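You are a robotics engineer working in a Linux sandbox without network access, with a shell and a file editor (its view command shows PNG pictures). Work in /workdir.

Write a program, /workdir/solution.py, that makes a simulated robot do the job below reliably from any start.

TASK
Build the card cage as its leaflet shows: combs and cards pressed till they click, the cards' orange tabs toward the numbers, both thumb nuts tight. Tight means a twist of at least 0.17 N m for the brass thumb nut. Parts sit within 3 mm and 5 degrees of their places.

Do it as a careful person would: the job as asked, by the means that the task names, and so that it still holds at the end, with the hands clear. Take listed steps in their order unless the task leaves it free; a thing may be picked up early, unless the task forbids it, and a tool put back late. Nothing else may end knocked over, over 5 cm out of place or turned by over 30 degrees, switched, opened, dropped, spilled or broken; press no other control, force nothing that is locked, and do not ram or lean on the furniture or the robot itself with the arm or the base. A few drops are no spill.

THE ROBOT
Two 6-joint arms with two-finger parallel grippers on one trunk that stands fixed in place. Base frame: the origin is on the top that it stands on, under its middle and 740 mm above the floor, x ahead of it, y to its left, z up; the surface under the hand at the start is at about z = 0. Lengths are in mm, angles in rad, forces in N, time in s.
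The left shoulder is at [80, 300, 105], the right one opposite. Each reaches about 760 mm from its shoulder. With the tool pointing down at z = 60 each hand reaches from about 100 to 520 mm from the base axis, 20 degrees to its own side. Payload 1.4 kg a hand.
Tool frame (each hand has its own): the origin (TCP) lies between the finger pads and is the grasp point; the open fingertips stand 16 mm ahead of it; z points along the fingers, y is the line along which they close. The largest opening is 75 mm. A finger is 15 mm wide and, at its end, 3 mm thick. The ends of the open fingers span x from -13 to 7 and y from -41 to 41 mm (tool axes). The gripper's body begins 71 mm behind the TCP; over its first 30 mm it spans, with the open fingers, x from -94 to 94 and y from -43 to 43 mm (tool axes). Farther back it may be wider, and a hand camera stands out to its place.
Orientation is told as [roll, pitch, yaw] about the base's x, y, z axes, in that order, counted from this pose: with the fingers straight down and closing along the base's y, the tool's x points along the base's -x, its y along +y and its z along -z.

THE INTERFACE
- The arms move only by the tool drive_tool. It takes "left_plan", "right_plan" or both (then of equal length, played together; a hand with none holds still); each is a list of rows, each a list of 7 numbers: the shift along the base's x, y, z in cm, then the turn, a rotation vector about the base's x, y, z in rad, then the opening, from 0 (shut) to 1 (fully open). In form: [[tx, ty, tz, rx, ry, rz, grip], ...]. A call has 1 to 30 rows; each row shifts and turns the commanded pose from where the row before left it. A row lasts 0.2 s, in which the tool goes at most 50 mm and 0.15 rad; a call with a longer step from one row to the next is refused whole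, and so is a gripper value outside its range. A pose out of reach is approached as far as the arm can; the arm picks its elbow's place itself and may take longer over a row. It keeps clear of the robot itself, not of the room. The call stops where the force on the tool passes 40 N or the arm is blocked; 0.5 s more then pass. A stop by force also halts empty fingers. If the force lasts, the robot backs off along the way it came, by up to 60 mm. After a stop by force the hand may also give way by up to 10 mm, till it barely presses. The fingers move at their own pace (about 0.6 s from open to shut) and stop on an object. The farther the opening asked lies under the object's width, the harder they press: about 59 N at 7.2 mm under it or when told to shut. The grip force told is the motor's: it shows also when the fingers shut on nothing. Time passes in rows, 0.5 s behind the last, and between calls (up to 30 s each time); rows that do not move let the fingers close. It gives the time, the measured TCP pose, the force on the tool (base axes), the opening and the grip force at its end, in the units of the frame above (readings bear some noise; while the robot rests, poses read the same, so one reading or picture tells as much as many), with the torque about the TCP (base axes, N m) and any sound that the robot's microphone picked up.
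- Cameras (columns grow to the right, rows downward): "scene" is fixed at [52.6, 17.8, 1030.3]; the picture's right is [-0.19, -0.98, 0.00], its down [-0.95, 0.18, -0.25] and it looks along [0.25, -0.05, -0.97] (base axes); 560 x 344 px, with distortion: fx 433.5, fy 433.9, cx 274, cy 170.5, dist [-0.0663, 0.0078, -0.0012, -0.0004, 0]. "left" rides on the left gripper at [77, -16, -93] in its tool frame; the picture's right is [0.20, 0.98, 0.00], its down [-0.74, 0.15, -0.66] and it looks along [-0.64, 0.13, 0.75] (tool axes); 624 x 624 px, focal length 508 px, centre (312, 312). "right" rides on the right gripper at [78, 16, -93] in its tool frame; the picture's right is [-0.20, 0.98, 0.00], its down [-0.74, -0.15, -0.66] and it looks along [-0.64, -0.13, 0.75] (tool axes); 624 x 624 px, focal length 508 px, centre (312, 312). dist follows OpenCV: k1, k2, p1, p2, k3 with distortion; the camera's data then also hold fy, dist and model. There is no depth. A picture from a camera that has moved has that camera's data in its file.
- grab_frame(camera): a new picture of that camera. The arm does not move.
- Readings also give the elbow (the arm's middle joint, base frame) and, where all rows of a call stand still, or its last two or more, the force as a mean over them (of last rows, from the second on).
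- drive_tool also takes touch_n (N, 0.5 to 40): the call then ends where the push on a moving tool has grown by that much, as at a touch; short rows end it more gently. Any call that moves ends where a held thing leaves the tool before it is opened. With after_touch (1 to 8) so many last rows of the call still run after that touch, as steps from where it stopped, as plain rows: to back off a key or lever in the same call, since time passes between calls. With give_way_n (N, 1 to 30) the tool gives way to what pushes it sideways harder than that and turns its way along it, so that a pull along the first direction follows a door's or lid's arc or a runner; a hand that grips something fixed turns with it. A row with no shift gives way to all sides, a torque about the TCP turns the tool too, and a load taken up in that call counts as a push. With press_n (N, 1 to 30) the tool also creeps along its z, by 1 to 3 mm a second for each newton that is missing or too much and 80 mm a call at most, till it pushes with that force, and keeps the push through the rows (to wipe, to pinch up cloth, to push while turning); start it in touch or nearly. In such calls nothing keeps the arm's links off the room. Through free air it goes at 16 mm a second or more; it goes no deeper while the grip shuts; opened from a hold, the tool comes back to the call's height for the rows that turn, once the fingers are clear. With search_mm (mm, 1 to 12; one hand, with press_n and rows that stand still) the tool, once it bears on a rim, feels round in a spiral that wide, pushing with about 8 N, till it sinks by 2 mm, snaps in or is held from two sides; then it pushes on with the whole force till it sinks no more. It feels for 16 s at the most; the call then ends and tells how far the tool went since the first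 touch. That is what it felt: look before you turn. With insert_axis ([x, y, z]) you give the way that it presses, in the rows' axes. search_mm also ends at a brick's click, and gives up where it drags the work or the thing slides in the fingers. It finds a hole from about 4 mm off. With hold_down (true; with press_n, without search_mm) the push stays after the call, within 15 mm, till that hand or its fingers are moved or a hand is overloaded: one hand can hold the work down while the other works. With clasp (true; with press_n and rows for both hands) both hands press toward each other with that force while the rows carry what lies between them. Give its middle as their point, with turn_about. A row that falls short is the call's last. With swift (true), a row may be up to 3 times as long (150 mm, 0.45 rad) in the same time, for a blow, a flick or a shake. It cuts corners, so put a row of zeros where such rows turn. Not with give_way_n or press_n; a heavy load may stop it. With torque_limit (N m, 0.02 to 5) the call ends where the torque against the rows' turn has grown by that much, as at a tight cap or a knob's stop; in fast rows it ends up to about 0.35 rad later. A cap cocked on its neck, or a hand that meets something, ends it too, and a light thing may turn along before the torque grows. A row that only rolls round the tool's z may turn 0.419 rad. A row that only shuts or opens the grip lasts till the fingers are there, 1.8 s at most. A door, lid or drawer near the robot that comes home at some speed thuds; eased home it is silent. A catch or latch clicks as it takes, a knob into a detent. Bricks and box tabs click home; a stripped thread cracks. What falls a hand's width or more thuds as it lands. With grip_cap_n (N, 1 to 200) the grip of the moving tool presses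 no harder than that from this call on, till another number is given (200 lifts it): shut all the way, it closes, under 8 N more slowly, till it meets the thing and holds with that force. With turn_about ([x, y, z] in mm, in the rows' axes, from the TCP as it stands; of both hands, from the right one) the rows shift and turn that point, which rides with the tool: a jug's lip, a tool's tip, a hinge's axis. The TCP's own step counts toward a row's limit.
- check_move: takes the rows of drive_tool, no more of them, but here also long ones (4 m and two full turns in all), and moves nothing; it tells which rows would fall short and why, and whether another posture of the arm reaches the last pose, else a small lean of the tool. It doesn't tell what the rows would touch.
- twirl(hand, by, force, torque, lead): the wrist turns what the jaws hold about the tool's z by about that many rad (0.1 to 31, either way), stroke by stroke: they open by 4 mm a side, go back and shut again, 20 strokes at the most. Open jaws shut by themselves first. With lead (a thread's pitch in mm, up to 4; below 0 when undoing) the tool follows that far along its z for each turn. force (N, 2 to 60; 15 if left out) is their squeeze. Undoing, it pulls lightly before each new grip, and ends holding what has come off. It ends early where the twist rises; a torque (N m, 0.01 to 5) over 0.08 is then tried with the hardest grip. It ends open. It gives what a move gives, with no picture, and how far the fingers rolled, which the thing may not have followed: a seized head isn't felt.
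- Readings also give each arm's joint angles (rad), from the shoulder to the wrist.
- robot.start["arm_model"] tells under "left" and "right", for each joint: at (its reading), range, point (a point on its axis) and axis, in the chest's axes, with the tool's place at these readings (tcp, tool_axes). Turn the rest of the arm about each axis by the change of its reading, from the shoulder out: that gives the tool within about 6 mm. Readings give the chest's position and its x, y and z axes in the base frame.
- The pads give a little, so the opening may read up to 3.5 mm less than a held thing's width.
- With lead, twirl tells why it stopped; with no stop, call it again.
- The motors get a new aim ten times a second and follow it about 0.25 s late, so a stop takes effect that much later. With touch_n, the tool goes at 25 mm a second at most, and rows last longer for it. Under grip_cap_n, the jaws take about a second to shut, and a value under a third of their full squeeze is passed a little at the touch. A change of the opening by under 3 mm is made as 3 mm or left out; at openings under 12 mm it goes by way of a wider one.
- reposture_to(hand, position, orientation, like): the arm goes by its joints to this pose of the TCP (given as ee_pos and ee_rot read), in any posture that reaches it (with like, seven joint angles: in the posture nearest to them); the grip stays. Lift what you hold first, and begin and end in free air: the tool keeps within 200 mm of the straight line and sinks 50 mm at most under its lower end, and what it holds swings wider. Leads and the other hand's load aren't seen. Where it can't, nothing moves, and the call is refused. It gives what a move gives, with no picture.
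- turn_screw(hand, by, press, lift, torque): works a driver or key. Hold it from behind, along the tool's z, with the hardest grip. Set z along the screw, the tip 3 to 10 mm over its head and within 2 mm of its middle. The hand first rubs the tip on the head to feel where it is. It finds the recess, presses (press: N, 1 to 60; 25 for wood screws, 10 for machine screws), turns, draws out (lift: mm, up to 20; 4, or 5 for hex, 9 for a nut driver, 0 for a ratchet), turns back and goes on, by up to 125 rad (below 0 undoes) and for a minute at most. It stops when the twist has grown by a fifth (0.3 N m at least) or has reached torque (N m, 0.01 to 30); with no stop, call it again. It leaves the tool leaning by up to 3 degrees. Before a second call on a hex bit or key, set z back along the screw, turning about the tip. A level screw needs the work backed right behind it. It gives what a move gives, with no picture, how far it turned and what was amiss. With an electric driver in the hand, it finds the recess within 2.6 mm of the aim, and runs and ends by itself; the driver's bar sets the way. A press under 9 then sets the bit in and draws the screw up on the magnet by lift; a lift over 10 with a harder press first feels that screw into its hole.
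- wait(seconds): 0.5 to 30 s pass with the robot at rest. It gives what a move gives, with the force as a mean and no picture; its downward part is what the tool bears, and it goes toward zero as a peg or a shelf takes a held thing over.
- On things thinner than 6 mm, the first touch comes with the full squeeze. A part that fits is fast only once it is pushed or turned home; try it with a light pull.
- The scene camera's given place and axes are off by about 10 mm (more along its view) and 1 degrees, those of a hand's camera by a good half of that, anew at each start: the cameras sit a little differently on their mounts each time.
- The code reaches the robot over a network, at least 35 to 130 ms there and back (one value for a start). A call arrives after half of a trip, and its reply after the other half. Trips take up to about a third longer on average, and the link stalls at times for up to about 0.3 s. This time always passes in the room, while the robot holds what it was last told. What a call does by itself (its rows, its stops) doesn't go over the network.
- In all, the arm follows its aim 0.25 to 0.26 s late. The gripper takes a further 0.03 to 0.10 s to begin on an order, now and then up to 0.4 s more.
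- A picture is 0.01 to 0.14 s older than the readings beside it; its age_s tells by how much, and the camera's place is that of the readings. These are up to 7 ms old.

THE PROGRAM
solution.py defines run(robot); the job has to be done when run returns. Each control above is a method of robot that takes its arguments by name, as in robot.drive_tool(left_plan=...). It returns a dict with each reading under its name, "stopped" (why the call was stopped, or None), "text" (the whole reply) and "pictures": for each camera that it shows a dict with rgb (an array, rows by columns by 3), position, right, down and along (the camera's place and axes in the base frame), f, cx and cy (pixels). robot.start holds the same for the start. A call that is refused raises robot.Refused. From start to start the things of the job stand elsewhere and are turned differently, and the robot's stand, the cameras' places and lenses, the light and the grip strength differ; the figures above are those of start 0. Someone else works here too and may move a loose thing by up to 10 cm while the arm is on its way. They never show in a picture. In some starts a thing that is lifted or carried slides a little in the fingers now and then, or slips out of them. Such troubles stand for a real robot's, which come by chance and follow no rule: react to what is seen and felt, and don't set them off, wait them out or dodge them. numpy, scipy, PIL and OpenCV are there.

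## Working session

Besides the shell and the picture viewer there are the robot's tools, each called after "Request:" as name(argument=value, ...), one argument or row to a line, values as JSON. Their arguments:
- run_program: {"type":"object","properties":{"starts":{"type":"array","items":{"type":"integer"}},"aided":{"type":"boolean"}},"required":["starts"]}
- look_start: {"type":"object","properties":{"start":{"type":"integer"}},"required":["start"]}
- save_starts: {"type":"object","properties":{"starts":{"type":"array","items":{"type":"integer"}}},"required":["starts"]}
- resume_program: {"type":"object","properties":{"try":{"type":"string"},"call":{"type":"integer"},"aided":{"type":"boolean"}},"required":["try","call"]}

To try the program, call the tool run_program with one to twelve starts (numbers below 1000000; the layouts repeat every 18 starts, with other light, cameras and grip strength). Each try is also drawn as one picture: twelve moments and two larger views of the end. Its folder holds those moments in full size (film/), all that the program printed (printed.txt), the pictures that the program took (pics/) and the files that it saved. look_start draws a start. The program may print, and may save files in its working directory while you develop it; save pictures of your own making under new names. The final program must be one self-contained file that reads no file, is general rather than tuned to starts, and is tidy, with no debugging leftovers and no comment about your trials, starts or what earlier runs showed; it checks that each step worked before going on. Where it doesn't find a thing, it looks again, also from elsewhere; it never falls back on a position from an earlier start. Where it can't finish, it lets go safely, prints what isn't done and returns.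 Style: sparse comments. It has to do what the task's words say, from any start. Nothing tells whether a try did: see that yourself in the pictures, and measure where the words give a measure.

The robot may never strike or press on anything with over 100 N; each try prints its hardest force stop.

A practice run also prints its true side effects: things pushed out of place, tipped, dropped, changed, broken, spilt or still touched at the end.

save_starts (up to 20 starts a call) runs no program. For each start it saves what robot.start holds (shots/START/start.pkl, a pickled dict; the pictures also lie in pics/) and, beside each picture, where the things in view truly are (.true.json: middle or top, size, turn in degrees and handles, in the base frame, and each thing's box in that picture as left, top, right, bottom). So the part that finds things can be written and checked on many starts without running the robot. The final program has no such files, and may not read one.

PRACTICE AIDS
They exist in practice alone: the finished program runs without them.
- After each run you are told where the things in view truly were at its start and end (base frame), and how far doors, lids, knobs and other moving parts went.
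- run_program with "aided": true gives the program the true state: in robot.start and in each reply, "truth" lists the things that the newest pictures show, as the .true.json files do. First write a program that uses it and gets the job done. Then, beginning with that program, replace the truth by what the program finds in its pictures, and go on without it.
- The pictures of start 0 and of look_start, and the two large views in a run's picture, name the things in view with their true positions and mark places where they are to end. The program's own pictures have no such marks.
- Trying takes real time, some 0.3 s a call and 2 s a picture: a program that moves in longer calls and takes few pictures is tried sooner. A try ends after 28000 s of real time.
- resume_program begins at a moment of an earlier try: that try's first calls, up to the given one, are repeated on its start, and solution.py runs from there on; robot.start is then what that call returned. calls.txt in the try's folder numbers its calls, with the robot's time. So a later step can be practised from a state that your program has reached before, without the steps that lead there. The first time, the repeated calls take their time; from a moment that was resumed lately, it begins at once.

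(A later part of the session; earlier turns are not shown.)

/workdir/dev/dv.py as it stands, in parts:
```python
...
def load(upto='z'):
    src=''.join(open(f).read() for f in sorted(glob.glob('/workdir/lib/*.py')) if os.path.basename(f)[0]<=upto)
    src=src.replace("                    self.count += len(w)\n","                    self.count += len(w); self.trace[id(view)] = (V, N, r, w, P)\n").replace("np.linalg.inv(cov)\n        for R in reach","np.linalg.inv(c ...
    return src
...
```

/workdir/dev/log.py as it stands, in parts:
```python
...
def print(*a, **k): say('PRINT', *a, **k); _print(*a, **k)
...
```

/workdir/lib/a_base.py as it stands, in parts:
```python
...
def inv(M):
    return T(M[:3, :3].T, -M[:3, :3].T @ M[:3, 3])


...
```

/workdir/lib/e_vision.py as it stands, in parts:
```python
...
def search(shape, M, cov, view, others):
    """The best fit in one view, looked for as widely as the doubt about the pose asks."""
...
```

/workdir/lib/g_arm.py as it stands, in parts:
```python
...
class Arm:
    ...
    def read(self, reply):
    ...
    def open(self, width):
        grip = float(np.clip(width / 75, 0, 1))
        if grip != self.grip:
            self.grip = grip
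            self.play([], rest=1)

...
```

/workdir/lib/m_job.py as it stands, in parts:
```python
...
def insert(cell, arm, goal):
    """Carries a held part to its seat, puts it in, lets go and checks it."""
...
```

View /workdir/tmp/a.png

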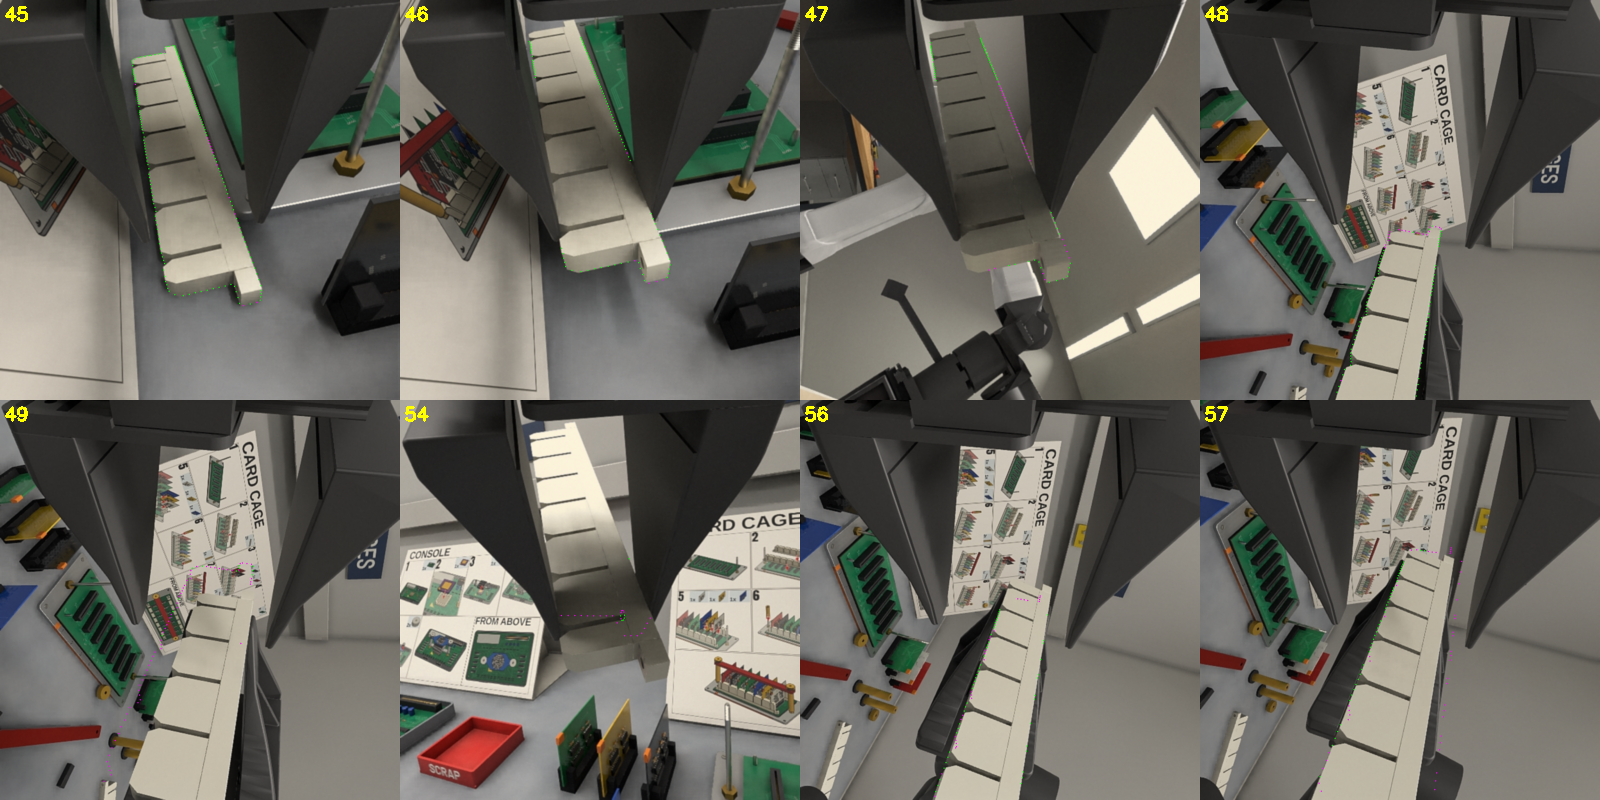

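```bash
cd /workdir && for r in runs/0{33,37,40,41,42}_start*; do awk -v r=$(basename $r) '/^> hand_over/{f=1;s=r" "$6; n=0} f&&/^  pic/{n++; if(n<=4){x=$0; sub(/^  pic [0-9]+ \[[0-9]+\] /,"",x); gsub(/(comb|bar|nut|pillar|[a-z]+ card)/,"",x); sub(/^left/,"L",x); sub(/^right/,"R",x); if (match(x,/\[/)) {split(substr(x,RSTART+1),a," "); x=substr(x,1,RSTART-1) sprintf("%.0f,%.0f,%.0f",a[1],a[2],a[3])} gsub(/ +/," ",x); sub(/ cage/,"",x); s=s" | "x}} f&&/^< hand_over/{print s, ($3=="TROUBLE"?"MISS":""); f=0}' $r/dev.txt; done | grep -v start47 | cut -c1-150
```

```text
033_start11 comb | R 43/53 -0,-0,0 | L 45/70 -2,-1,-2 | L 46/65 1,-2,-1 | L 46/61 -0,-1,-0 
033_start11 comb | L 40/48 0,-0,-0 | R 68/77 -2,1,-1 | R 79/97 -0,0,-0 | R 62/63 -1,-2,-0 
033_start11 comb | R 43/50 0,-0,-0 | L 51/62 2,-1,2 | L 58/78 -0,-1,2 | L 43/63 1,-1,0 
033_start11 comb | L 46/56 0,-0,-0 | R 58/63 -2,0,2 | R 83/98 -1,0,1 | R 52/53 -0,0,-1 
033_start2 bar | R None  | R 18/18 0,-0,0 | L 49/49 3,1,0 | L 49/49 2,-2,1 
033_start2 bar | L 34/34 0,-0,0 | R 95/96 -3,4,1 | R 67/70 -0,0,1 | R 19/19 0,-1,-0 
033_start3 comb | L 47/57 0,0,-0 | R 93/124 -2,-0,-0 | R 71/91 -0,0,-0 | R 57/62 0,0,-1 
033_start8 comb | R 51/86 0,0,-1 | L 53/65 1,-1,-3 | L 33/56 2,-0,-3 | L 42/57 -1,-3,-2 
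033_start8 comb | L 75/75 0,1,1 | R 44/50 -3,2,-0 | R 53/65 0,0,0 | R 32/34 -0,-0,-0 
033_start8 comb | R 42/59 0,0,0 | L 70/78 -3,2,-3 | L 82/104 -0,-1,-1 | L 68/79 1,-2,-0 
033_start8 comb | L 76/83 -0,0,0 | R 87/109 1,9,-7 | R None  | R 35/42 -0,-2,-0 
033_start8 bar | R 61/63 0,0,-0 | L 91/91 -1,-1,2 | L 105/105 -1,-0,0 | L 54/56 0,-2,1 
033_start8 bar | L 54/54 -0,-0,0 | R 100/102 8,9,-0 | R 91/93 -1,-1,-0 | R 55/59 -0,0,0 
037_start0 comb | R 86/105 0,0,0 | L 48/66 -0,0,-1 | L 32/47 0,-0,-1 | L 74/84 -0,-1,-3 
037_start0 comb | L 74/112 2,0,1 | R 89/113 -2,2,1 | R 98/113 -0,1,1 | R 75/86 -1,0,0 
037_start0 comb | R 78/91 -0,0,0 | L 102/113 -1,0,0 | L 102/130 0,-0,-0 | L 104/117 -1,-0,-0 
037_start0 comb | R None  | R 49/75 -5,5,-7 | L 104/153 8,-4,3 | L None  
037_start0 green | L None  | L 79/111 -1,-1,-1 | R 65/127 5,0,0 | R 74/141 1,1,1 
037_start0 green | R 107/118 -0,0,-0 | L 77/96 -0,1,-3 | L 67/102 0,0,-1 | L 60/64 -0,1,-0 
037_start0 blue | L 65/113 0,-0,-0 | R None  | R None  | R None  
037_start0 blue | R None  | R None  | L 52/57 5,7,1 | L 39/45 1,2,0 MISS
037_start0 blue | R None  | R None  | L 58/62 0,-1,-1 | L 53/72 -0,0,1 MISS
037_start0 blue | R None  | R None  | L 48/54 0,2,-1 | L 56/69 1,-1,0 MISS
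037_start1 comb | L 61/63 0,-0,-0 | R 60/97 -3,-3,1 | R 41/56 -1,0,0 | R 34/50 -1,1,-1 
037_start1 comb MISS
037_start1 comb MISS
037_start1 comb | L 80/83 0,-0,-0 | R 72/109 -3,-2,0 | R 70/75 0,0,-0 | R 44/57 -2,1,-3 
037_start1 black | L 120/133 -0,0,-0 | R 54/92 1,-1,-0 | R 61/101 0,-0,-0 | R 65/116 0,2,-2 
037_start1 green | R 91/108 0,0,-0 | L 61/75 0,1,1 | L 47/76 0,1,0 | L 46/60 3,1,0 
037_start1 blue | R 84/104 1,0,-0 | L 63/77 2,-1,-2 | L 70/91 0,1,0 | L 54/66 1,0,1 
037_start1 blue | L 54/68 0,-0,-0 | R 50/91 2,1,3 | R None  | R 56/112 -0,0,1 
037_start1 yellow | L 66/68 -0,-1,1 | R 108/119 -2,-1,-0 | R 116/136 -1,-0,-1 | R 103/121 -1,1,1 
037_start1 yellow | R 82/104 -0,-0,0 | L 49/53 3,0,0 | L 37/44 -1,-1,0 | L 42/45 2,2,-1 
037_start1 yellow | L 33/51 0,0,-0 | R None  | R None  MISS
037_start1 yellow | L 35/51 -0,1,-0 | R None  | R None  MISS
040_start4 comb MISS
040_start4 comb | R 117/132 0,0,0 | L 192/207 -0,2,2 | L 177/189 1,0,0 | L 72/73 1,0,0 
040_start4 comb | R 64/65 -0,0,-0 | L 139/168 -0,1,2 | L 92/125 0,-0,-0 | L 62/72 0,-1,-1 
040_start4 red | R 137/157 0,0,-0 | L 78/97 1,-0,-0 | L 70/97 0,0,0 | L 53/59 1,0,0 
040_start4 green | L 55/110 3,-1,-0 | R 83/93 3,-4,2 | R 76/78 1,-1,0 | R 90/104 2,1,0 
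040_start4 blue | R 124/130 0,0,0 | L 55/64 -1,0,-2 | L 57/65 0,-0,-1 | L 42/49 1,-1,-2 
040_start6 comb | R 75/96 0,0,-0 | L None  | L None  | L 110/127 -3,-2,-3 
040_start6 red | R 62/84 -0,-0,-0 | L 46/52 1,2,-2 | L 56/61 0,0,-1 | L 61/68 -1,-0,-2 
040_start6 black | L 30/32 0,-1,0 | R None  | R None  | R None  
040_start6 blue | L 112/120 -0,0,-0 | R 54/59 0,-0,2 | R 80/91 -0,-1,1 | R 103/110 1,-1,1 
040_start6 yellow | L 41/70 -4,-3,2 | R 74/130 -0,-2,-0 | R 75/131 1,-1,1 | R None  
040_start6 yellow | R 43/45 0,-1,-0 | L 97/108 1,3,-1 | L 93/103 0,2,-0 | L 59/67 -1,-1,-0 
040_start6 pillar | R 17/18 0,-0,0 | L 75/77 -0,1,-1 | L 73/75 0,1,0 | L 33/33 0,1,0 
041_start50 comb | R 28/53 -0,1,-0 | L None  | L 58/109 1,4,1 | L 74/81 -0,-2,-0 
041_start50 comb | L 57/60 0,-0,-0 | R 119/124 -3,-3,5 | R 96/109 -2,0,2 | R 57/59 1,2,-0 
041_start53 comb | L 91/136 -0,0,0 | R None err -5,16,172 | R 90/169 -0,0,1 | R 56/67 -0,-0,-1 
042_start41 comb | L 98/118 0,0,0 | R 152/182 -1,-5,4 | R 135/152 -1,-1,1 | R 59/80 -0,-2,-0 
042_start43 comb | L 76/81 -0,0,0 | R 57/96 -0,-2,-0 | R 69/121 -0,-1,0 | R 56/63 1,1,-1 
042_start45 comb | R 53/58 -0,-0,-0 | L 41/51 2,-2,-3 | L 53/61 1,-0,-1 | L 22/26 0,-1,0 
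042_start45 comb | L 70/72 0,0,0 | R 71/120 -2,-2,3 | R 61/79 0,-0,0 | R 32/40 1,0,1 
042_start45 blue | L 79/100 0,-1,-1 | R 69/69 -2,-2,1 | R 87/92 -0,-0,1 | R 73/88 1,0,0 
042_start46 comb | L 72/131 0,-0,-0 | R 124/152 -2,-1,-1 | R 88/120 -1,0,0 | R 56/69 -0,-0,1 
042_start48 comb | L 86/96 0,-0,-0 | R 189/203 -2,3,0 | R 187/194 -0,1,0 | R 88/99 -0,0,0 
042_start48 comb | L 119/137 0,0,0 | R 117/174 1,1,-2 | R None  | R 60/66 -3,0,-1 
042_start49 comb | R 97/106 0,0,-0 | L 106/131 -2,0,-1 | L 92/128 -0,1,-0 | L 68/83 1,-0,-0 
042_start49 comb | L 122/128 0,-0,-0 | R 83/112 -0,2,-0 | R 86/106 0,1,-0 | R 50/60 0,0,-0 
042_start69 comb | L 58/61 0,-0,-0 | R 38/62 -0,-1,-1 | R None  | R 50/54 -1,-2,-1 
042_start69 comb | R 63/66 0,0,-0 | L 120/165 0,-0,1 | L 118/150 -0,-0,0 | L 68/75 -1,-0,0 
```

```bash
cd /workdir && for s in 41 48 69; do echo == $s; dev/lg 042_start$s "CHECKPOINT 6" "CHECKPOINT 7" | sed -n '/^> insert/,$p' | awk '/^> press /&&!f{f=1} f' | grep -v "^< \(take\|insert\|enter\)" | cut -c1-120 | head -42; done
```

```text
== 41
> press [447] t=646 real=867 right
    push 10 F [-2.6  0.2 11.1] T [ 0.   -0.09 -0.01] [-0.8 -0.3  2.2 -0.3 -0.  -0.2]
    push 16 F [-2.4  0.6 18.4] T [ 0.02  0.14 -0.01] [-8.3 -0.5 -5.2 -0.5  1.4  0.3]
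    push 3 F [ 3.2 -0.2 -4.1] T [-0.05 -0.15 -0.02] [-7.7  1.6 -3.2  0.   1.3  0.4]
    push 3 F [1.5 0.1 4.4] T [-0.02  0.02 -0.03] [-7.5  0.1 -4.2 -0.1  1.5  0.2]
  pic 147 [456] left yellow card 80/82 [-0.9  0.8  2.5  0.1 -4.  -0.7] cage err [-0.9  0.7  2.3  0.1 -3.9 -0.6]
  pic 148 [456] right yellow card 72/102 [ 0.4 -0.7 -1.  -0.2 -0.6  0.8] cage err [-0.4 -0.1  1.6 -0.1 -4.4  0.2]
      truth sound card [415.0, -167.0, 52.0] -90.0 7
> press_anew [456] t=658 real=879 yellow card [ 418. -166.   51.] 
  pic 149 [460] right yellow card 103/121 [ 0.1  0.2 -0.3  0.1 -0.8  0.1] cage err [-0.3  0.1  1.3  0.  -5.2  0.3]
  pic 150 [463] right yellow card 101/125 [ 0.7  0.   0.  -0.  -0.6  0. ] cage err [ 0.4  0.1  1.3 -0.  -5.8  0.4]
      truth sound card [415.0, -167.0, 52.0] -90.0 7
> press [466] t=673 real=889 right
    push 10 F [ 0.6 -0.7  9.3] T [ 0.    0.1  -0.01] [-0.1  1.8  0.1  0.4 -5.7  0.4]
    push 16 F [-0.6 -0.1 19.2] T [-0.03  0.14 -0.01] [ 0.   0.6 -1.4  0.3 -5.3  0.4]
    push 22 F [ 1.7 -0.5 22.6] T [-0.01  0.14 -0.01] [-0.7  1.2 -1.9  0.2 -5.   0.5]
    push 26 F [ 2.7 -0.1 25.1] T [ 0.    0.21 -0.02] [-2.1  0.4 -3.6  0.2 -5.   0.4]
    push 30 F [ 0.6  0.7 26.9] T [-0.01  0.18  0.02] [-2.2 -1.7 -7.8  0.2 -4.7  0. ]
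    push 34 F [-0.4 -1.5 34.9] T [ 0.03 -0.17 -0.03] [-3.4  0.1 -9.   0.  -4.4  0.3]
   [473] right drive_tool ['stopped in row 6 (right hand): the force on the tool passed its limit at 40 N (the readings 
    push 37 F [-0.5 -1.  14.7] T [ 0.03 -0.22 -0.01] [ 0.6  0.9 -1.5  0.5 -5.6  0.3]
    push 3 F [ 0.2 -0.5  3. ] T [ 0.   -0.01 -0.02] [ 1.6  0.5  0.3  0.6 -5.9  0.2]
  pic 151 [478] right yellow card 92/116 [-2.8  0.2 -1.1  0.7 -1.8  0.1] cage err [-2.7  0.2 -0.8  0.7 -1.7  0.1]
PRINT trying again: the yellow card is not home
> take [480] t=694 real=909 yellow card [ 418. -166.   48.] r 0.4 G[-7  0 62] z[ 0.3  0.  -0.9] sp14
  pic 152 [483] right yellow card 97/119 [ 0.4 -0.   0.3  0.1 -0.6 -0. ] cage err [-2.3  0.2 -0.6  0.8 -2.3  0.1]
  pic 153 [489] right yellow card 90/107 [ 0.8  0.   0.7 -0.  -0.8 -0.1] cage err [-1.5  0.2  0.1  0.8 -3.1  0.1]
      truth sound card [416.0, -167.0, 52.0] -90.0 6
  pic 154 [496] right yellow card 83/105 [ 0.9 -0.6  0.1 -0.1 -0.6 -0. ] cage err [ 0.7 -0.6 39.4  0.8 -4.1 -0.3]
      truth sound card [416.0, -168.0, 92.0] -90.0 6
> insert [496] t=710 real=922 right 
  pic 155 [500] left yellow card 150/163 [ 0.7  0.4  2.7 -0.2 -2.   0.2] cage err [ 2.1  0.4 40.8 -0.4 -2.4  0.2]
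  pic 156 [500] right yellow card 79/109 [ 0.1 -0.1  0.   0.1  0.1  0. ] cage err [ 2.2  0.3 40.8 -0.3 -2.3  0.2]
  pic 157 [506] left yellow card 87/87 [ 0.1  0.1  0.3 -0.  -0.1  0. ] cage err [ 0.3 -0.7 27.9  0.  -0.1  0.1]
  pic 158 [506] right yellow card 69/98 [-0.  -0.1 -0.1 -0.   0.  -0.1] cage err [ 0.3 -0.8 27.9 -0.  -0.1  0.1]
  pic 159 [512] left yellow card 68/68 [ 0.1  0.1 -0.2 -0.  -0.1  0. ] cage err [ 0.   0.2  9.8  0.1  0.  -0.1]
  pic 160 [512] right yellow card 74/99 [ 0.   0.1 -0.   0.1 -0.   0.1] cage err [ 0.   0.3  9.7  0.2  0.  -0. ]
> enter [512] t=726 real=942  
   [513] right drive_tool ["touch 6 [-1.1  0.4  0.2]
  pic 161 [515] left yellow card 60/61 [-0.1  0.   0.2 -0.  -0.   0. ] cage err [ 0.2  0.2  4.2  0.3 -0.7  0. ]
  pic 162 [515] right yellow card 52/70 [ 0.   0.  -0.1  0.   0.  -0. ] cage err [ 0.2  0.2  4.2  0.3 -0.6  0. ]
      truth sound card [418.0, -167.0, 54.0] -90.0 1
== 48
> press [441] t=639 real=863 left
    push 10 F [-2.2  0.2  9.4] T [0.03 0.02 0.05] [-0.5 -0.7  1.9  0.1 -1.2 -0.4]
    push 16 F [-3.6  1.9 15.9] T [ 0.08 -0.22  0.1 ] [-1.8 -0.3 -0.8  0.6 -1.  -0.4]
    push 3 F [0.2 1.5 0. ] T [-0.03 -0.2  -0.01] [-2.1 -1.7  3.2  0.2 -1.2 -0.4]
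  pic 145 [448] left yellow card 59/79 [-0.4  1.6 -2.   0.3 -0.8  1.3] cage err [-0.4  1.5 -1.9  0.3 -0.8  1.2]
      truth sound card [414.0, -117.0, 54.0] -90.0 10
> press_anew [448] t=650 real=873 yellow card [ 417. -121.   47.] 
  pic 146 [452] right yellow card 40/78 [-5.2 -1.5 -1.4  0.7 -0.9 -2.3] cage err [-5.5  0.  -3.3  0.9 -1.7 -1. ]
  pic 147 [455] right yellow card None cage err [-5.5  0.1 -3.3  0.9 -1.7 -1. ]
      truth sound card [414.0, -117.0, 54.0] -90.0 10
> press [458] t=664 real=883 right
    push 10 F [ 2.9  0.9 12. ] T [-0.07  0.08  0.07] [-6.7 -0.5 -4.5  0.9 -1.7 -0.2]
    push 16 F [ 3.3  0.5 16.2] T [-0.03  0.21  0.08] [-6.6  0.2 -5.4  0.7 -1.6 -0. ]
    push 22 F [ 0.3 -0.3 21.5] T [0.   0.25 0.05] [-5.7 -1.1 -6.6  0.7 -1.7 -0.2]
    push 26 F [ 2.4  0.5 26.1] T [-0.04  0.32  0.07] [-7.5 -1.9 -8.5  0.6 -1.4 -0.1]
    push 30 F [ 1.5  0.4 27.8] T [-0.06  0.32  0.06] [ -8.1  -1.9 -10.2   0.4  -1.2  -0.1]
    push 34 F [ 2.4  1.2 32.5] T [-0.05  0.32  0.03] [ -8.8  -2.3 -13.3   0.2  -0.5  -0.2]
    push 37 F [ 1.6  0.3 34.8] T [-0.06  0.35  0.07] [ -9.   -2.2 -14.    0.3  -0.5  -0.2]
   [466] right drive_tool ['stopped in row 3 (right hand): the force on the tool passed its limit at 41 N (the readings 
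    push 40 F [ 2.6 -0.2 17.1] T [-0.15  0.39  0.1 ] [-5.4  0.5 -6.6  1.2 -1.7 -0.1]
    push 3 F [-2.8 -0.9 -0.1] T [-0.06  0.    0.03] [-3.7 -0.3 -4.3  1.3 -1.8 -0.2]
  pic 148 [471] right yellow card None cage err [0. 0. 0. 0. 0. 0.]
  pic 148 [471] right yellow card 46/82 [-1.3  0.1 -6.8  2.  -2.8 -0.8] cage err [-1.3  0.1 -6.8  2.  -2.8 -0.8]
PRINT trying again: the yellow card is not home
> take [471] t=684 real=905 yellow card [ 415. -124.   42.] r 0.4 G[-5  0 62] z[ 0.2  0.  -1. ] sp14
  pic 149 [473] right yellow card 41/50 [ 1.2 -0.1  0.3 -0.1  0.3  0.2] cage err [-0.2  0.  -6.5  1.9 -2.5 -0.5]
  pic 150 [478] right yellow card 63/98 [ 0.1 -0.1  1.1  0.3 -0.2 -0.2] cage err [-0.2  0.1 -5.5  2.2 -2.7 -0.7]
      truth sound card [415.0, -118.0, 53.0] -90.0 8
  pic 151 [485] right yellow card 91/124 [ 0.1 -0.7  3.7  0.5 -2.2 -0.4] cage err [ 0.8  0.2 35.2  2.4 -5.1 -0.4]
      truth sound card [415.0, -118.0, 89.0] -90.0 8
> insert [485] t=697 real=920 right 
  pic 152 [490] left yellow card 151/158 [ 0.9  0.7  5.1 -0.6 -2.8  0.1] cage err [ 1.8  1.5 43.8 -0.  -3.3 -0.5]
  pic 153 [490] right yellow card 85/114 [-0.2 -0.3 -0.4 -0.1  0.   0.3] cage err [ 1.7  1.2 43.5 -0.1 -3.3 -0.2]
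  pic 154 [493] left yellow card 80/82 [ 0.3  0.1  0.7 -0.  -0.1  0. ] cage err [ 0.3  0.3 28.3 -0.2 -0.2  0.1]
  pic 155 [493] right yellow card 79/113 [-0.2 -0.  -0.2  0.   0.   0. ] cage err [ 0.2  0.3 28.2 -0.2 -0.1  0.1]
  pic 156 [497] left yellow card 61/63 [ 0.2  0.2 -0.3 -0.  -0.2 -0. ] cage err [ 0.4  0.2  9.4 -0.   0.   0.1]
  pic 157 [497] right yellow card 78/106 [-0.1  0.  -0.   0.1  0.1  0.1] cage err [0.3 0.3 9.4 0.  0.1 0.2]
> enter [497] t=712 real=938  
   [498] right drive_tool ["touch 5 [-2.  -0.8 -1.2]
  pic 158 [500] left yellow card 51/56 [ 0.2  0.1  0.  -0.  -0.2 -0. ] cage err [-0.   0.1  3.1  0.1 -0.2  0.1]
  pic 159 [500] right yellow card 63/78 [-0.  -0.   0.  -0.   0.1  0.1] cage err [-0.   0.1  3.1  0.1 -0.1  0.2]
      truth sound card [418.0, -117.0, 53.0] -90.0 0
== 69
> press [471] t=672 real=924 left
    push 10 F [-4.4  1.1 13.5] T [-0.07 -0.2  -0.04] [-0.9  1.5  0.3  0.2 -0.3  0. ]
    push 16 F [-2.2 -0.7 18.1] T [-0.06 -0.29  0.01] [-2.4  2.3 -0.9  1.  -0.6 -0.1]
    push 3 F [ 3.7 -1.3 -0.8] T [-0.07 -0.27 -0.1 ] [-3.  -1.9  4.5 -0.1 -0.9 -0. ]
    push 3 F [ 3.2 -2.4  1.2] T [-0.06 -0.13 -0.13] [-2.3 -1.6  4.5 -0.3 -0.4  0.1]
  pic 159 [480] right yellow card 45/51 [ 0.3  0.7  1.  -0.7  0.1 -0.3] cage err [ 0.3  0.7  0.9 -0.7  0.1 -0.3]
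  pic 160 [480] left yellow card 27/47 [-0.1 -0.4  0.9 -0.2 -0.1  0.2] cage err [ 0.1  0.3  1.8 -0.9 -0.  -0.2]
      truth sound card [417.0, -116.0, 54.0] -90.0 4
> press_anew [480] t=686 real=938 yellow card [ 424. -122.   51.] 
  pic 161 [484] right yellow card 69/90 [-0.9 -0.3 -0.5  0.2 -0.7 -0. ] cage err [-0.8  0.   1.3 -0.8 -0.7 -0.2]
  pic 162 [487] right yellow card 87/117 [ 0.6 -0.1  0.2  0.  -0.4  0.1] cage err [-0.3 -0.   1.5 -0.7 -1.1 -0.2]
      truth sound card [417.0, -117.0, 54.0] -90.0 3
> press [490] t=700 real=948 right
    push 10 F [-1.8  0.7  8.4] T [ 0.   -0.12 -0.03] [-0.6  0.2 -1.1 -0.9 -1.1  0. ]
    push 16 F [-1.  -1.2 16.5] T [-0.02 -0.45 -0.01] [-1.8 -0.1 -2.8 -0.9 -0.8 -0. ]
    push 22 F [-0.9  1.  22. ] T [ 0.   -0.6   0.05] [-2.7 -1.9 -4.3 -1.2 -0.6 -0.1]
    push 26 F [-0.6 -0.2 25.1] T [-0.01 -0.68 -0.02] [-4.5 -1.1 -5.7 -1.3 -0.3  0.2]
    push 30 F [ 0.3 -0.8 26.8] T [-0.01 -0.72 -0.02] [-4.5 -1.6 -7.6 -1.3 -0.3  0.1]
    push 34 F [ 0.5  0.9 29.4] T [ 0.03 -0.75 -0.02] [ -5.   -2.7 -10.7  -1.6   0.1   0. ]
    push 37 F [-0.6 -0.6 35.2] T [ 0.07  0.05 -0.07] [ -6.   -3.  -13.2  -2.1   0.5  -0.1]
   [498] right drive_tool ['stopped in row 4 (right hand): the force on the tool passed its limit at 43 N (the readings 
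    push 40 F [-0.5  0.  13.2] T [-0.06 -0.26  0.04] [-4.   0.7 -5.5 -0.9 -0.5 -0. ]
    push 3 F [-0.6 -0.8  3.1] T [ 0.03 -0.09 -0.02] [-3.5  1.  -4.1 -0.9 -0.7  0.1]
  pic 163 [503] right yellow card 60/84 [-0.9  0.1 -0.9 -0.3 -0.3  0.3] cage err [-0.9  0.1 -0.9 -0.3 -0.3  0.3]
PRINT trying again: the yellow card is not home
> take [503] t=719 real=969 yellow card [ 423. -123.   48.] r 0.5 G[-7  0 62] z[ 0.3  0.  -0.9] sp14
  pic 164 [505] right yellow card 62/95 [ 0.2 -0.1 -0.1 -0.1 -0.4 -0.2] cage err [-0.6  0.  -1.  -0.4 -0.7  0. ]
  pic 165 [508] right yellow card 100/128 [ 0.7 -0.2 -0.1 -0.2 -1.8 -0.1] cage err [ 0.1 -0.  -1.1 -0.5 -2.5 -0. ]
      truth sound card [416.0, -117.0, 51.0] -90.0 4
  pic 166 [516] right yellow card 98/126 [ 0.5 -0.6  1.3 -0.2 -0.6  0.2] cage err [ 0.2 -0.1 37.3 -0.7 -2.8  0.2]
      truth sound card [416.0, -116.0, 88.0] -90.0 4
> insert [516] t=732 real=981 right 
  pic 167 [521] left yellow card 154/163 [ 0.1  0.4  1.1  0.4 -0.9 -0.1] cage err [ 1.9  0.8 40.4  0.5 -1.6 -0.3]
  pic 168 [521] right yellow card 93/125 [-0.  -0.3  0.1 -0.4  0.1  0.2] cage err [ 1.9  0.5 40.4  0.1 -1.6 -0.2]
  pic 169 [527] left yellow card 83/85 [ 0.1 -0.  -0.   0.   0.1  0. ] cage err [ 0.3  1.2 27.   0.3  0.1 -0. ]
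  pic 170 [527] right yellow card 77/123 [-0.1 -0.1 -0.1 -0.1  0.   0. ] cage err [ 0.3  1.2 27.   0.3  0.1  0. ]
  pic 171 [531] left yellow card 67/70 [-0.1  0.  -0.2 -0.  -0.1 -0. ] cage err [-0.4  0.1 11.1  0.3 -0.1 -0.1]
  pic 172 [531] right yellow card 70/105 [-0.1  0.   0.1  0.   0.1 -0. ] cage err [-0.5  0.1 11.2  0.3 -0.1 -0.1]
> enter [531] t=747 real=1005  
   [532] right drive_tool ["touch 6 [-0.5 -1.4 -1.9]
  pic 173 [534] left yellow card 58/61 [ 0.4  0.  -0.3  0.   0.   0. ] cage err [ 0.4 -0.   3.   0.2 -0.1 -0.1]
  pic 174 [534] right yellow card 55/76 [0. 0. 0. 0. 0. 0.] cage err [ 0.4  0.   3.   0.3 -0.  -0.1]
```

```bash
cd /workdir && cat > dev/st2.py <<'EOF'
import re,sys,glob,pickle,numpy as np
rows=[]
for f in sorted(sum([glob.glob(f'/workdir/runs/{a}*/dev.txt') for a in sys.argv[1:]],[])):
    L=pickle.load(open(f.replace('dev.txt','log.pkl'),'rb')); t=open(f).read(); 
    for m in re.finditer(r'^> insert.*?^< insert(.*?)$(.*?)(?=^> fit|^> take|^> seek|\Z)',t,re.S|re.M):
        b=m[0]
        if 'card' not in b or '> press' not in b: continue
        pre=b[:b.index('> press')]; side=re.search(r'> insert.*(left|right)',b)[1]
        i=int(re.findall(r'pic (\d+) \[\d+\] '+side,pre)[-1]); e=L[i]; tool=e['covers'][2][1]; M=[M for n,M,w in e['things'] if w][0]; G=np.linalg.inv(M)@tool
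        tip=G[:3,3]+10*G[:3,2]; first=b[b.index('> press'):b.index('< insert')]
        pushes=re.findall(r'push (\d+) F',first); top=max(map(int,pushes))
        rows.append((np.arccos(-G[2,2]),f.split('/')[-2],e['held'],side[0],tip.round(),G[:3,2].round(2),top,'ANEW' if 'press_anew' in b else '', 'NOTHOME' if 'not home' in b else '', b.count('> enter')))
for r in sorted(rows,key=lambda r:-r[0]):
    if r[0]>.3 or r[7] or abs(r[4][0])>8 or r[-1]>1: print('%.2f'%r[0],*r[1:])
print(len(rows), np.bincount([r[6] for r in rows]).nonzero()[0], np.bincount([r[6] for r in rows])[np.bincount([r[6] for r in rows]).nonzero()[0]])
EOF
python3 dev/st2.py 033 041 042
```

```text
0.83 041_start53 yellow card l [-9. -0. 54.] [ 0.74 -0.01 -0.67] 16 ANEW NOTHOME 4
0.82 042_start48 yellow card l [-7.  0. 56.] [ 0.73 -0.01 -0.68] 16 ANEW NOTHOME 1
0.81 042_start69 yellow card l [-7.  0. 55.] [ 0.73 -0.01 -0.69] 16 ANEW NOTHOME 1
0.81 033_start2 yellow card l [-6.  0. 54.] [ 0.72 -0.   -0.69] 16   1
0.67 042_start43 yellow card l [-19.  -0.  55.] [ 0.62 -0.   -0.78] 16 ANEW  1
0.67 042_start46 green card r [-17.   0.  50.] [ 0.62  0.   -0.79] 16 ANEW  1
0.66 041_start52 yellow card l [-6. -0. 54.] [ 0.62 -0.01 -0.79] 16 ANEW  1
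0.65 042_start49 yellow card l [-17.  -0.  54.] [ 0.6 -0.  -0.8] 16 ANEW  1
0.62 042_start41 yellow card r [-17.   0.  49.] [ 0.58 -0.   -0.81] 16 ANEW NOTHOME 1
0.51 041_start52 blue card l [-3. -0. 54.] [ 0.49 -0.   -0.87] 22   1
0.51 042_start69 blue card r [-7.  0. 53.] [ 0.49 -0.   -0.87] 16   1
0.50 042_start48 blue card r [-5.  0. 55.] [ 0.48 -0.   -0.88] 22   1
0.50 042_start49 blue card r [-5.  0. 53.] [ 0.48  0.   -0.88] 30   1
0.50 041_start53 blue card r [-7.  0. 56.] [ 0.48 -0.   -0.88] 22   1
0.50 033_start2 green card l [-5.  0. 52.] [ 0.48 -0.   -0.88] 10   1
0.50 041_start53 green card l [-6. -0. 53.] [ 0.48 -0.   -0.88] 16   1
0.50 042_start69 green card l [-7.  0. 54.] [ 0.48 -0.   -0.88] 10   1
0.50 033_start2 blue card r [-7. -0. 51.] [ 0.48  0.   -0.88] 16   1
0.50 042_start41 green card l [-18.   0.  53.] [ 0.48  0.   -0.88] 16   1
0.49 042_start43 blue card r [-6.  0. 52.] [ 0.47  0.   -0.88] 16   1
0.49 042_start48 green card l [-6.  0. 53.] [ 0.47 -0.   -0.88] 16   1
0.49 042_start41 black card l [-3. -0. 51.] [ 0.47  0.   -0.88] 16   1
0.48 042_start46 yellow card r [-5.  0. 51.] [ 0.46  0.   -0.89] 22   1
0.44 041_start53 yellow card r [-2.  0. 54.] [ 0.42 -0.   -0.91] 16   1
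0.43 033_start2 yellow card r [ 9. -1. 43.] [ 0.42 -0.04 -0.91] 16   1
0.40 042_start46 white card r [-5.  0. 51.] [ 0.39 -0.   -0.92] 16   1
0.37 033_start11 black card r [-5.  0. 53.] [ 0.36 -0.   -0.93] 37   1
0.36 042_start49 red card r [-5.  0. 53.] [ 0.35 -0.   -0.94] 16   1
0.35 042_start69 red card r [-3.  0. 54.] [ 0.35 -0.   -0.94] 16   1
0.35 041_start50 black card r [-4.  0. 52.] [ 0.35  0.   -0.94] 16   1
0.35 042_start69 white card r [-4.  0. 55.] [ 0.35 -0.   -0.94] 16   1
0.35 033_start3 blue card l [-4.  0. 52.] [ 0.35  0.   -0.94] 16   1
0.35 041_start52 red card r [-4.  0. 54.] [ 0.35 -0.01 -0.94] 16   1
0.35 033_start2 white card r [-4.  0. 54.] [ 0.35 -0.01 -0.94] 16   1
0.35 042_start49 white card r [-5.  0. 52.] [ 0.34  0.   -0.94] 16   1
0.35 042_start46 red card r [-6.  0. 53.] [ 0.34 -0.   -0.94] 22   1
0.35 042_start48 black card l [-4.  0. 52.] [ 0.34  0.   -0.94] 16   1
0.35 042_start45 yellow card r [-5.  0. 53.] [ 0.34 -0.01 -0.94] 22   1
0.35 041_start53 white card r [-4.  0. 55.] [ 0.34 -0.   -0.94] 16   1
0.35 042_start46 black card r [-4.  0. 52.] [ 0.34 -0.   -0.94] 10   1
0.35 041_start50 white card r [-6.  0. 53.] [ 0.34 -0.   -0.94] 22   1
0.35 042_start69 green card r [-6.  0. 53.] [ 0.34 -0.   -0.94] 16   1
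0.35 042_start41 white card r [-6.  0. 53.] [ 0.34 -0.   -0.94] 16   1
0.35 041_start52 green card l [-5. -0. 54.] [ 0.34 -0.   -0.94] 16   1
0.35 041_start50 green card r [-6.  0. 54.] [ 0.34 -0.   -0.94] 16   1
0.35 041_start53 green card r [-5.  0. 55.] [ 0.34 -0.   -0.94] 16   1
0.35 042_start49 black card l [-4. -1. 54.] [ 0.34 -0.02 -0.94] 22   1
0.35 042_start43 white card r [-5.  0. 52.] [ 0.34 -0.   -0.94] 16   1
0.35 042_start49 green card l [-5. -0. 53.] [ 0.34 -0.   -0.94] 16   1
0.35 042_start43 green card l [-4.  0. 52.] [ 0.34  0.   -0.94] 16   1
0.35 041_start53 black card l [-4.  0. 52.] [ 0.34  0.   -0.94] 16   1
0.35 042_start49 green card r [-5.  0. 55.] [ 0.34  0.   -0.94] 16   1
0.35 033_start8 blue card r [-4.  0. 52.] [ 0.34 -0.   -0.94] 22   1
0.35 041_start52 black card l [-5. -0. 52.] [ 0.34 -0.   -0.94] 16   1
0.35 042_start43 green card r [-5.  0. 54.] [ 0.34 -0.   -0.94] 16   1
0.35 042_start48 green card r [-5.  0. 52.] [ 0.34 -0.   -0.94] 16   1
0.35 042_start43 black card l [-4.  0. 51.] [ 0.34  0.   -0.94] 16   1
0.35 042_start43 red card r [-4.  0. 54.] [ 0.34 -0.   -0.94] 16   1
0.35 042_start46 white card r [-6.  0. 53.] [ 0.34 -0.01 -0.94] 40 ANEW NOTHOME 2
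0.34 041_start50 yellow card r [-5.  0. 50.] [ 0.34 -0.   -0.94] 22   1
0.34 033_start8 green card r [-4. -0. 54.] [ 0.34  0.   -0.94] 16   1
0.34 033_start8 black card r [-4.  0. 51.] [ 0.34  0.   -0.94] 16   1
0.34 042_start45 green card r [-4.  0. 53.] [ 0.34 -0.   -0.94] 16   1
0.34 033_start2 red card r [-5.  0. 54.] [ 0.33 -0.01 -0.94] 16   1
0.34 041_start52 green card r [-6.  0. 53.] [ 0.33 -0.   -0.94] 16   1
0.34 042_start41 blue card r [-5.  0. 55.] [ 0.33  0.   -0.94] 22   1
0.34 041_start53 red card r [-4.  0. 53.] [ 0.33 -0.   -0.94] 16   1
0.34 033_start2 green card r [-6.  0. 54.] [ 0.33 -0.   -0.94] 16   1
0.34 033_start8 white card r [-5.  0. 52.] [ 0.33 -0.   -0.94] 16   1
0.34 042_start46 green card r [-5.  0. 53.] [ 0.33 -0.   -0.94] 16   1
0.34 042_start48 red card r [-3.  0. 52.] [ 0.33 -0.   -0.94] 10   1
0.34 033_start8 yellow card r [-4.  0. 51.] [ 0.33 -0.   -0.94] 22   1
0.34 042_start41 red card r [-6.  0. 55.] [ 0.33 -0.   -0.94] 16   1
0.33 041_start50 green card r [-4.  0. 52.] [ 0.33  0.   -0.94] 16   1
0.33 041_start50 red card r [-5.  0. 53.] [ 0.33 -0.   -0.94] 16   1
0.33 042_start69 black card l [-3.  0. 52.] [ 0.33 -0.   -0.95] 16   1
0.33 033_start2 black card l [-5.  0. 52.] [ 0.32  0.   -0.95] 16   1
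0.33 042_start69 yellow card r [-4.  0. 51.] [ 0.32  0.   -0.95] 16   1
0.33 042_start41 green card r [-5.  0. 52.] [ 0.32  0.   -0.95] 10   1
0.30 042_start41 yellow card r [-4.  0. 50.] [ 0.3   0.   -0.95] 16   1
0.21 033_start8 blue card r [-4.  0. 52.] [ 0.21  0.   -0.98] 40 ANEW NOTHOME 1
98 [10 16 22 30 37 40] [ 6 70 18  1  1  2]
```

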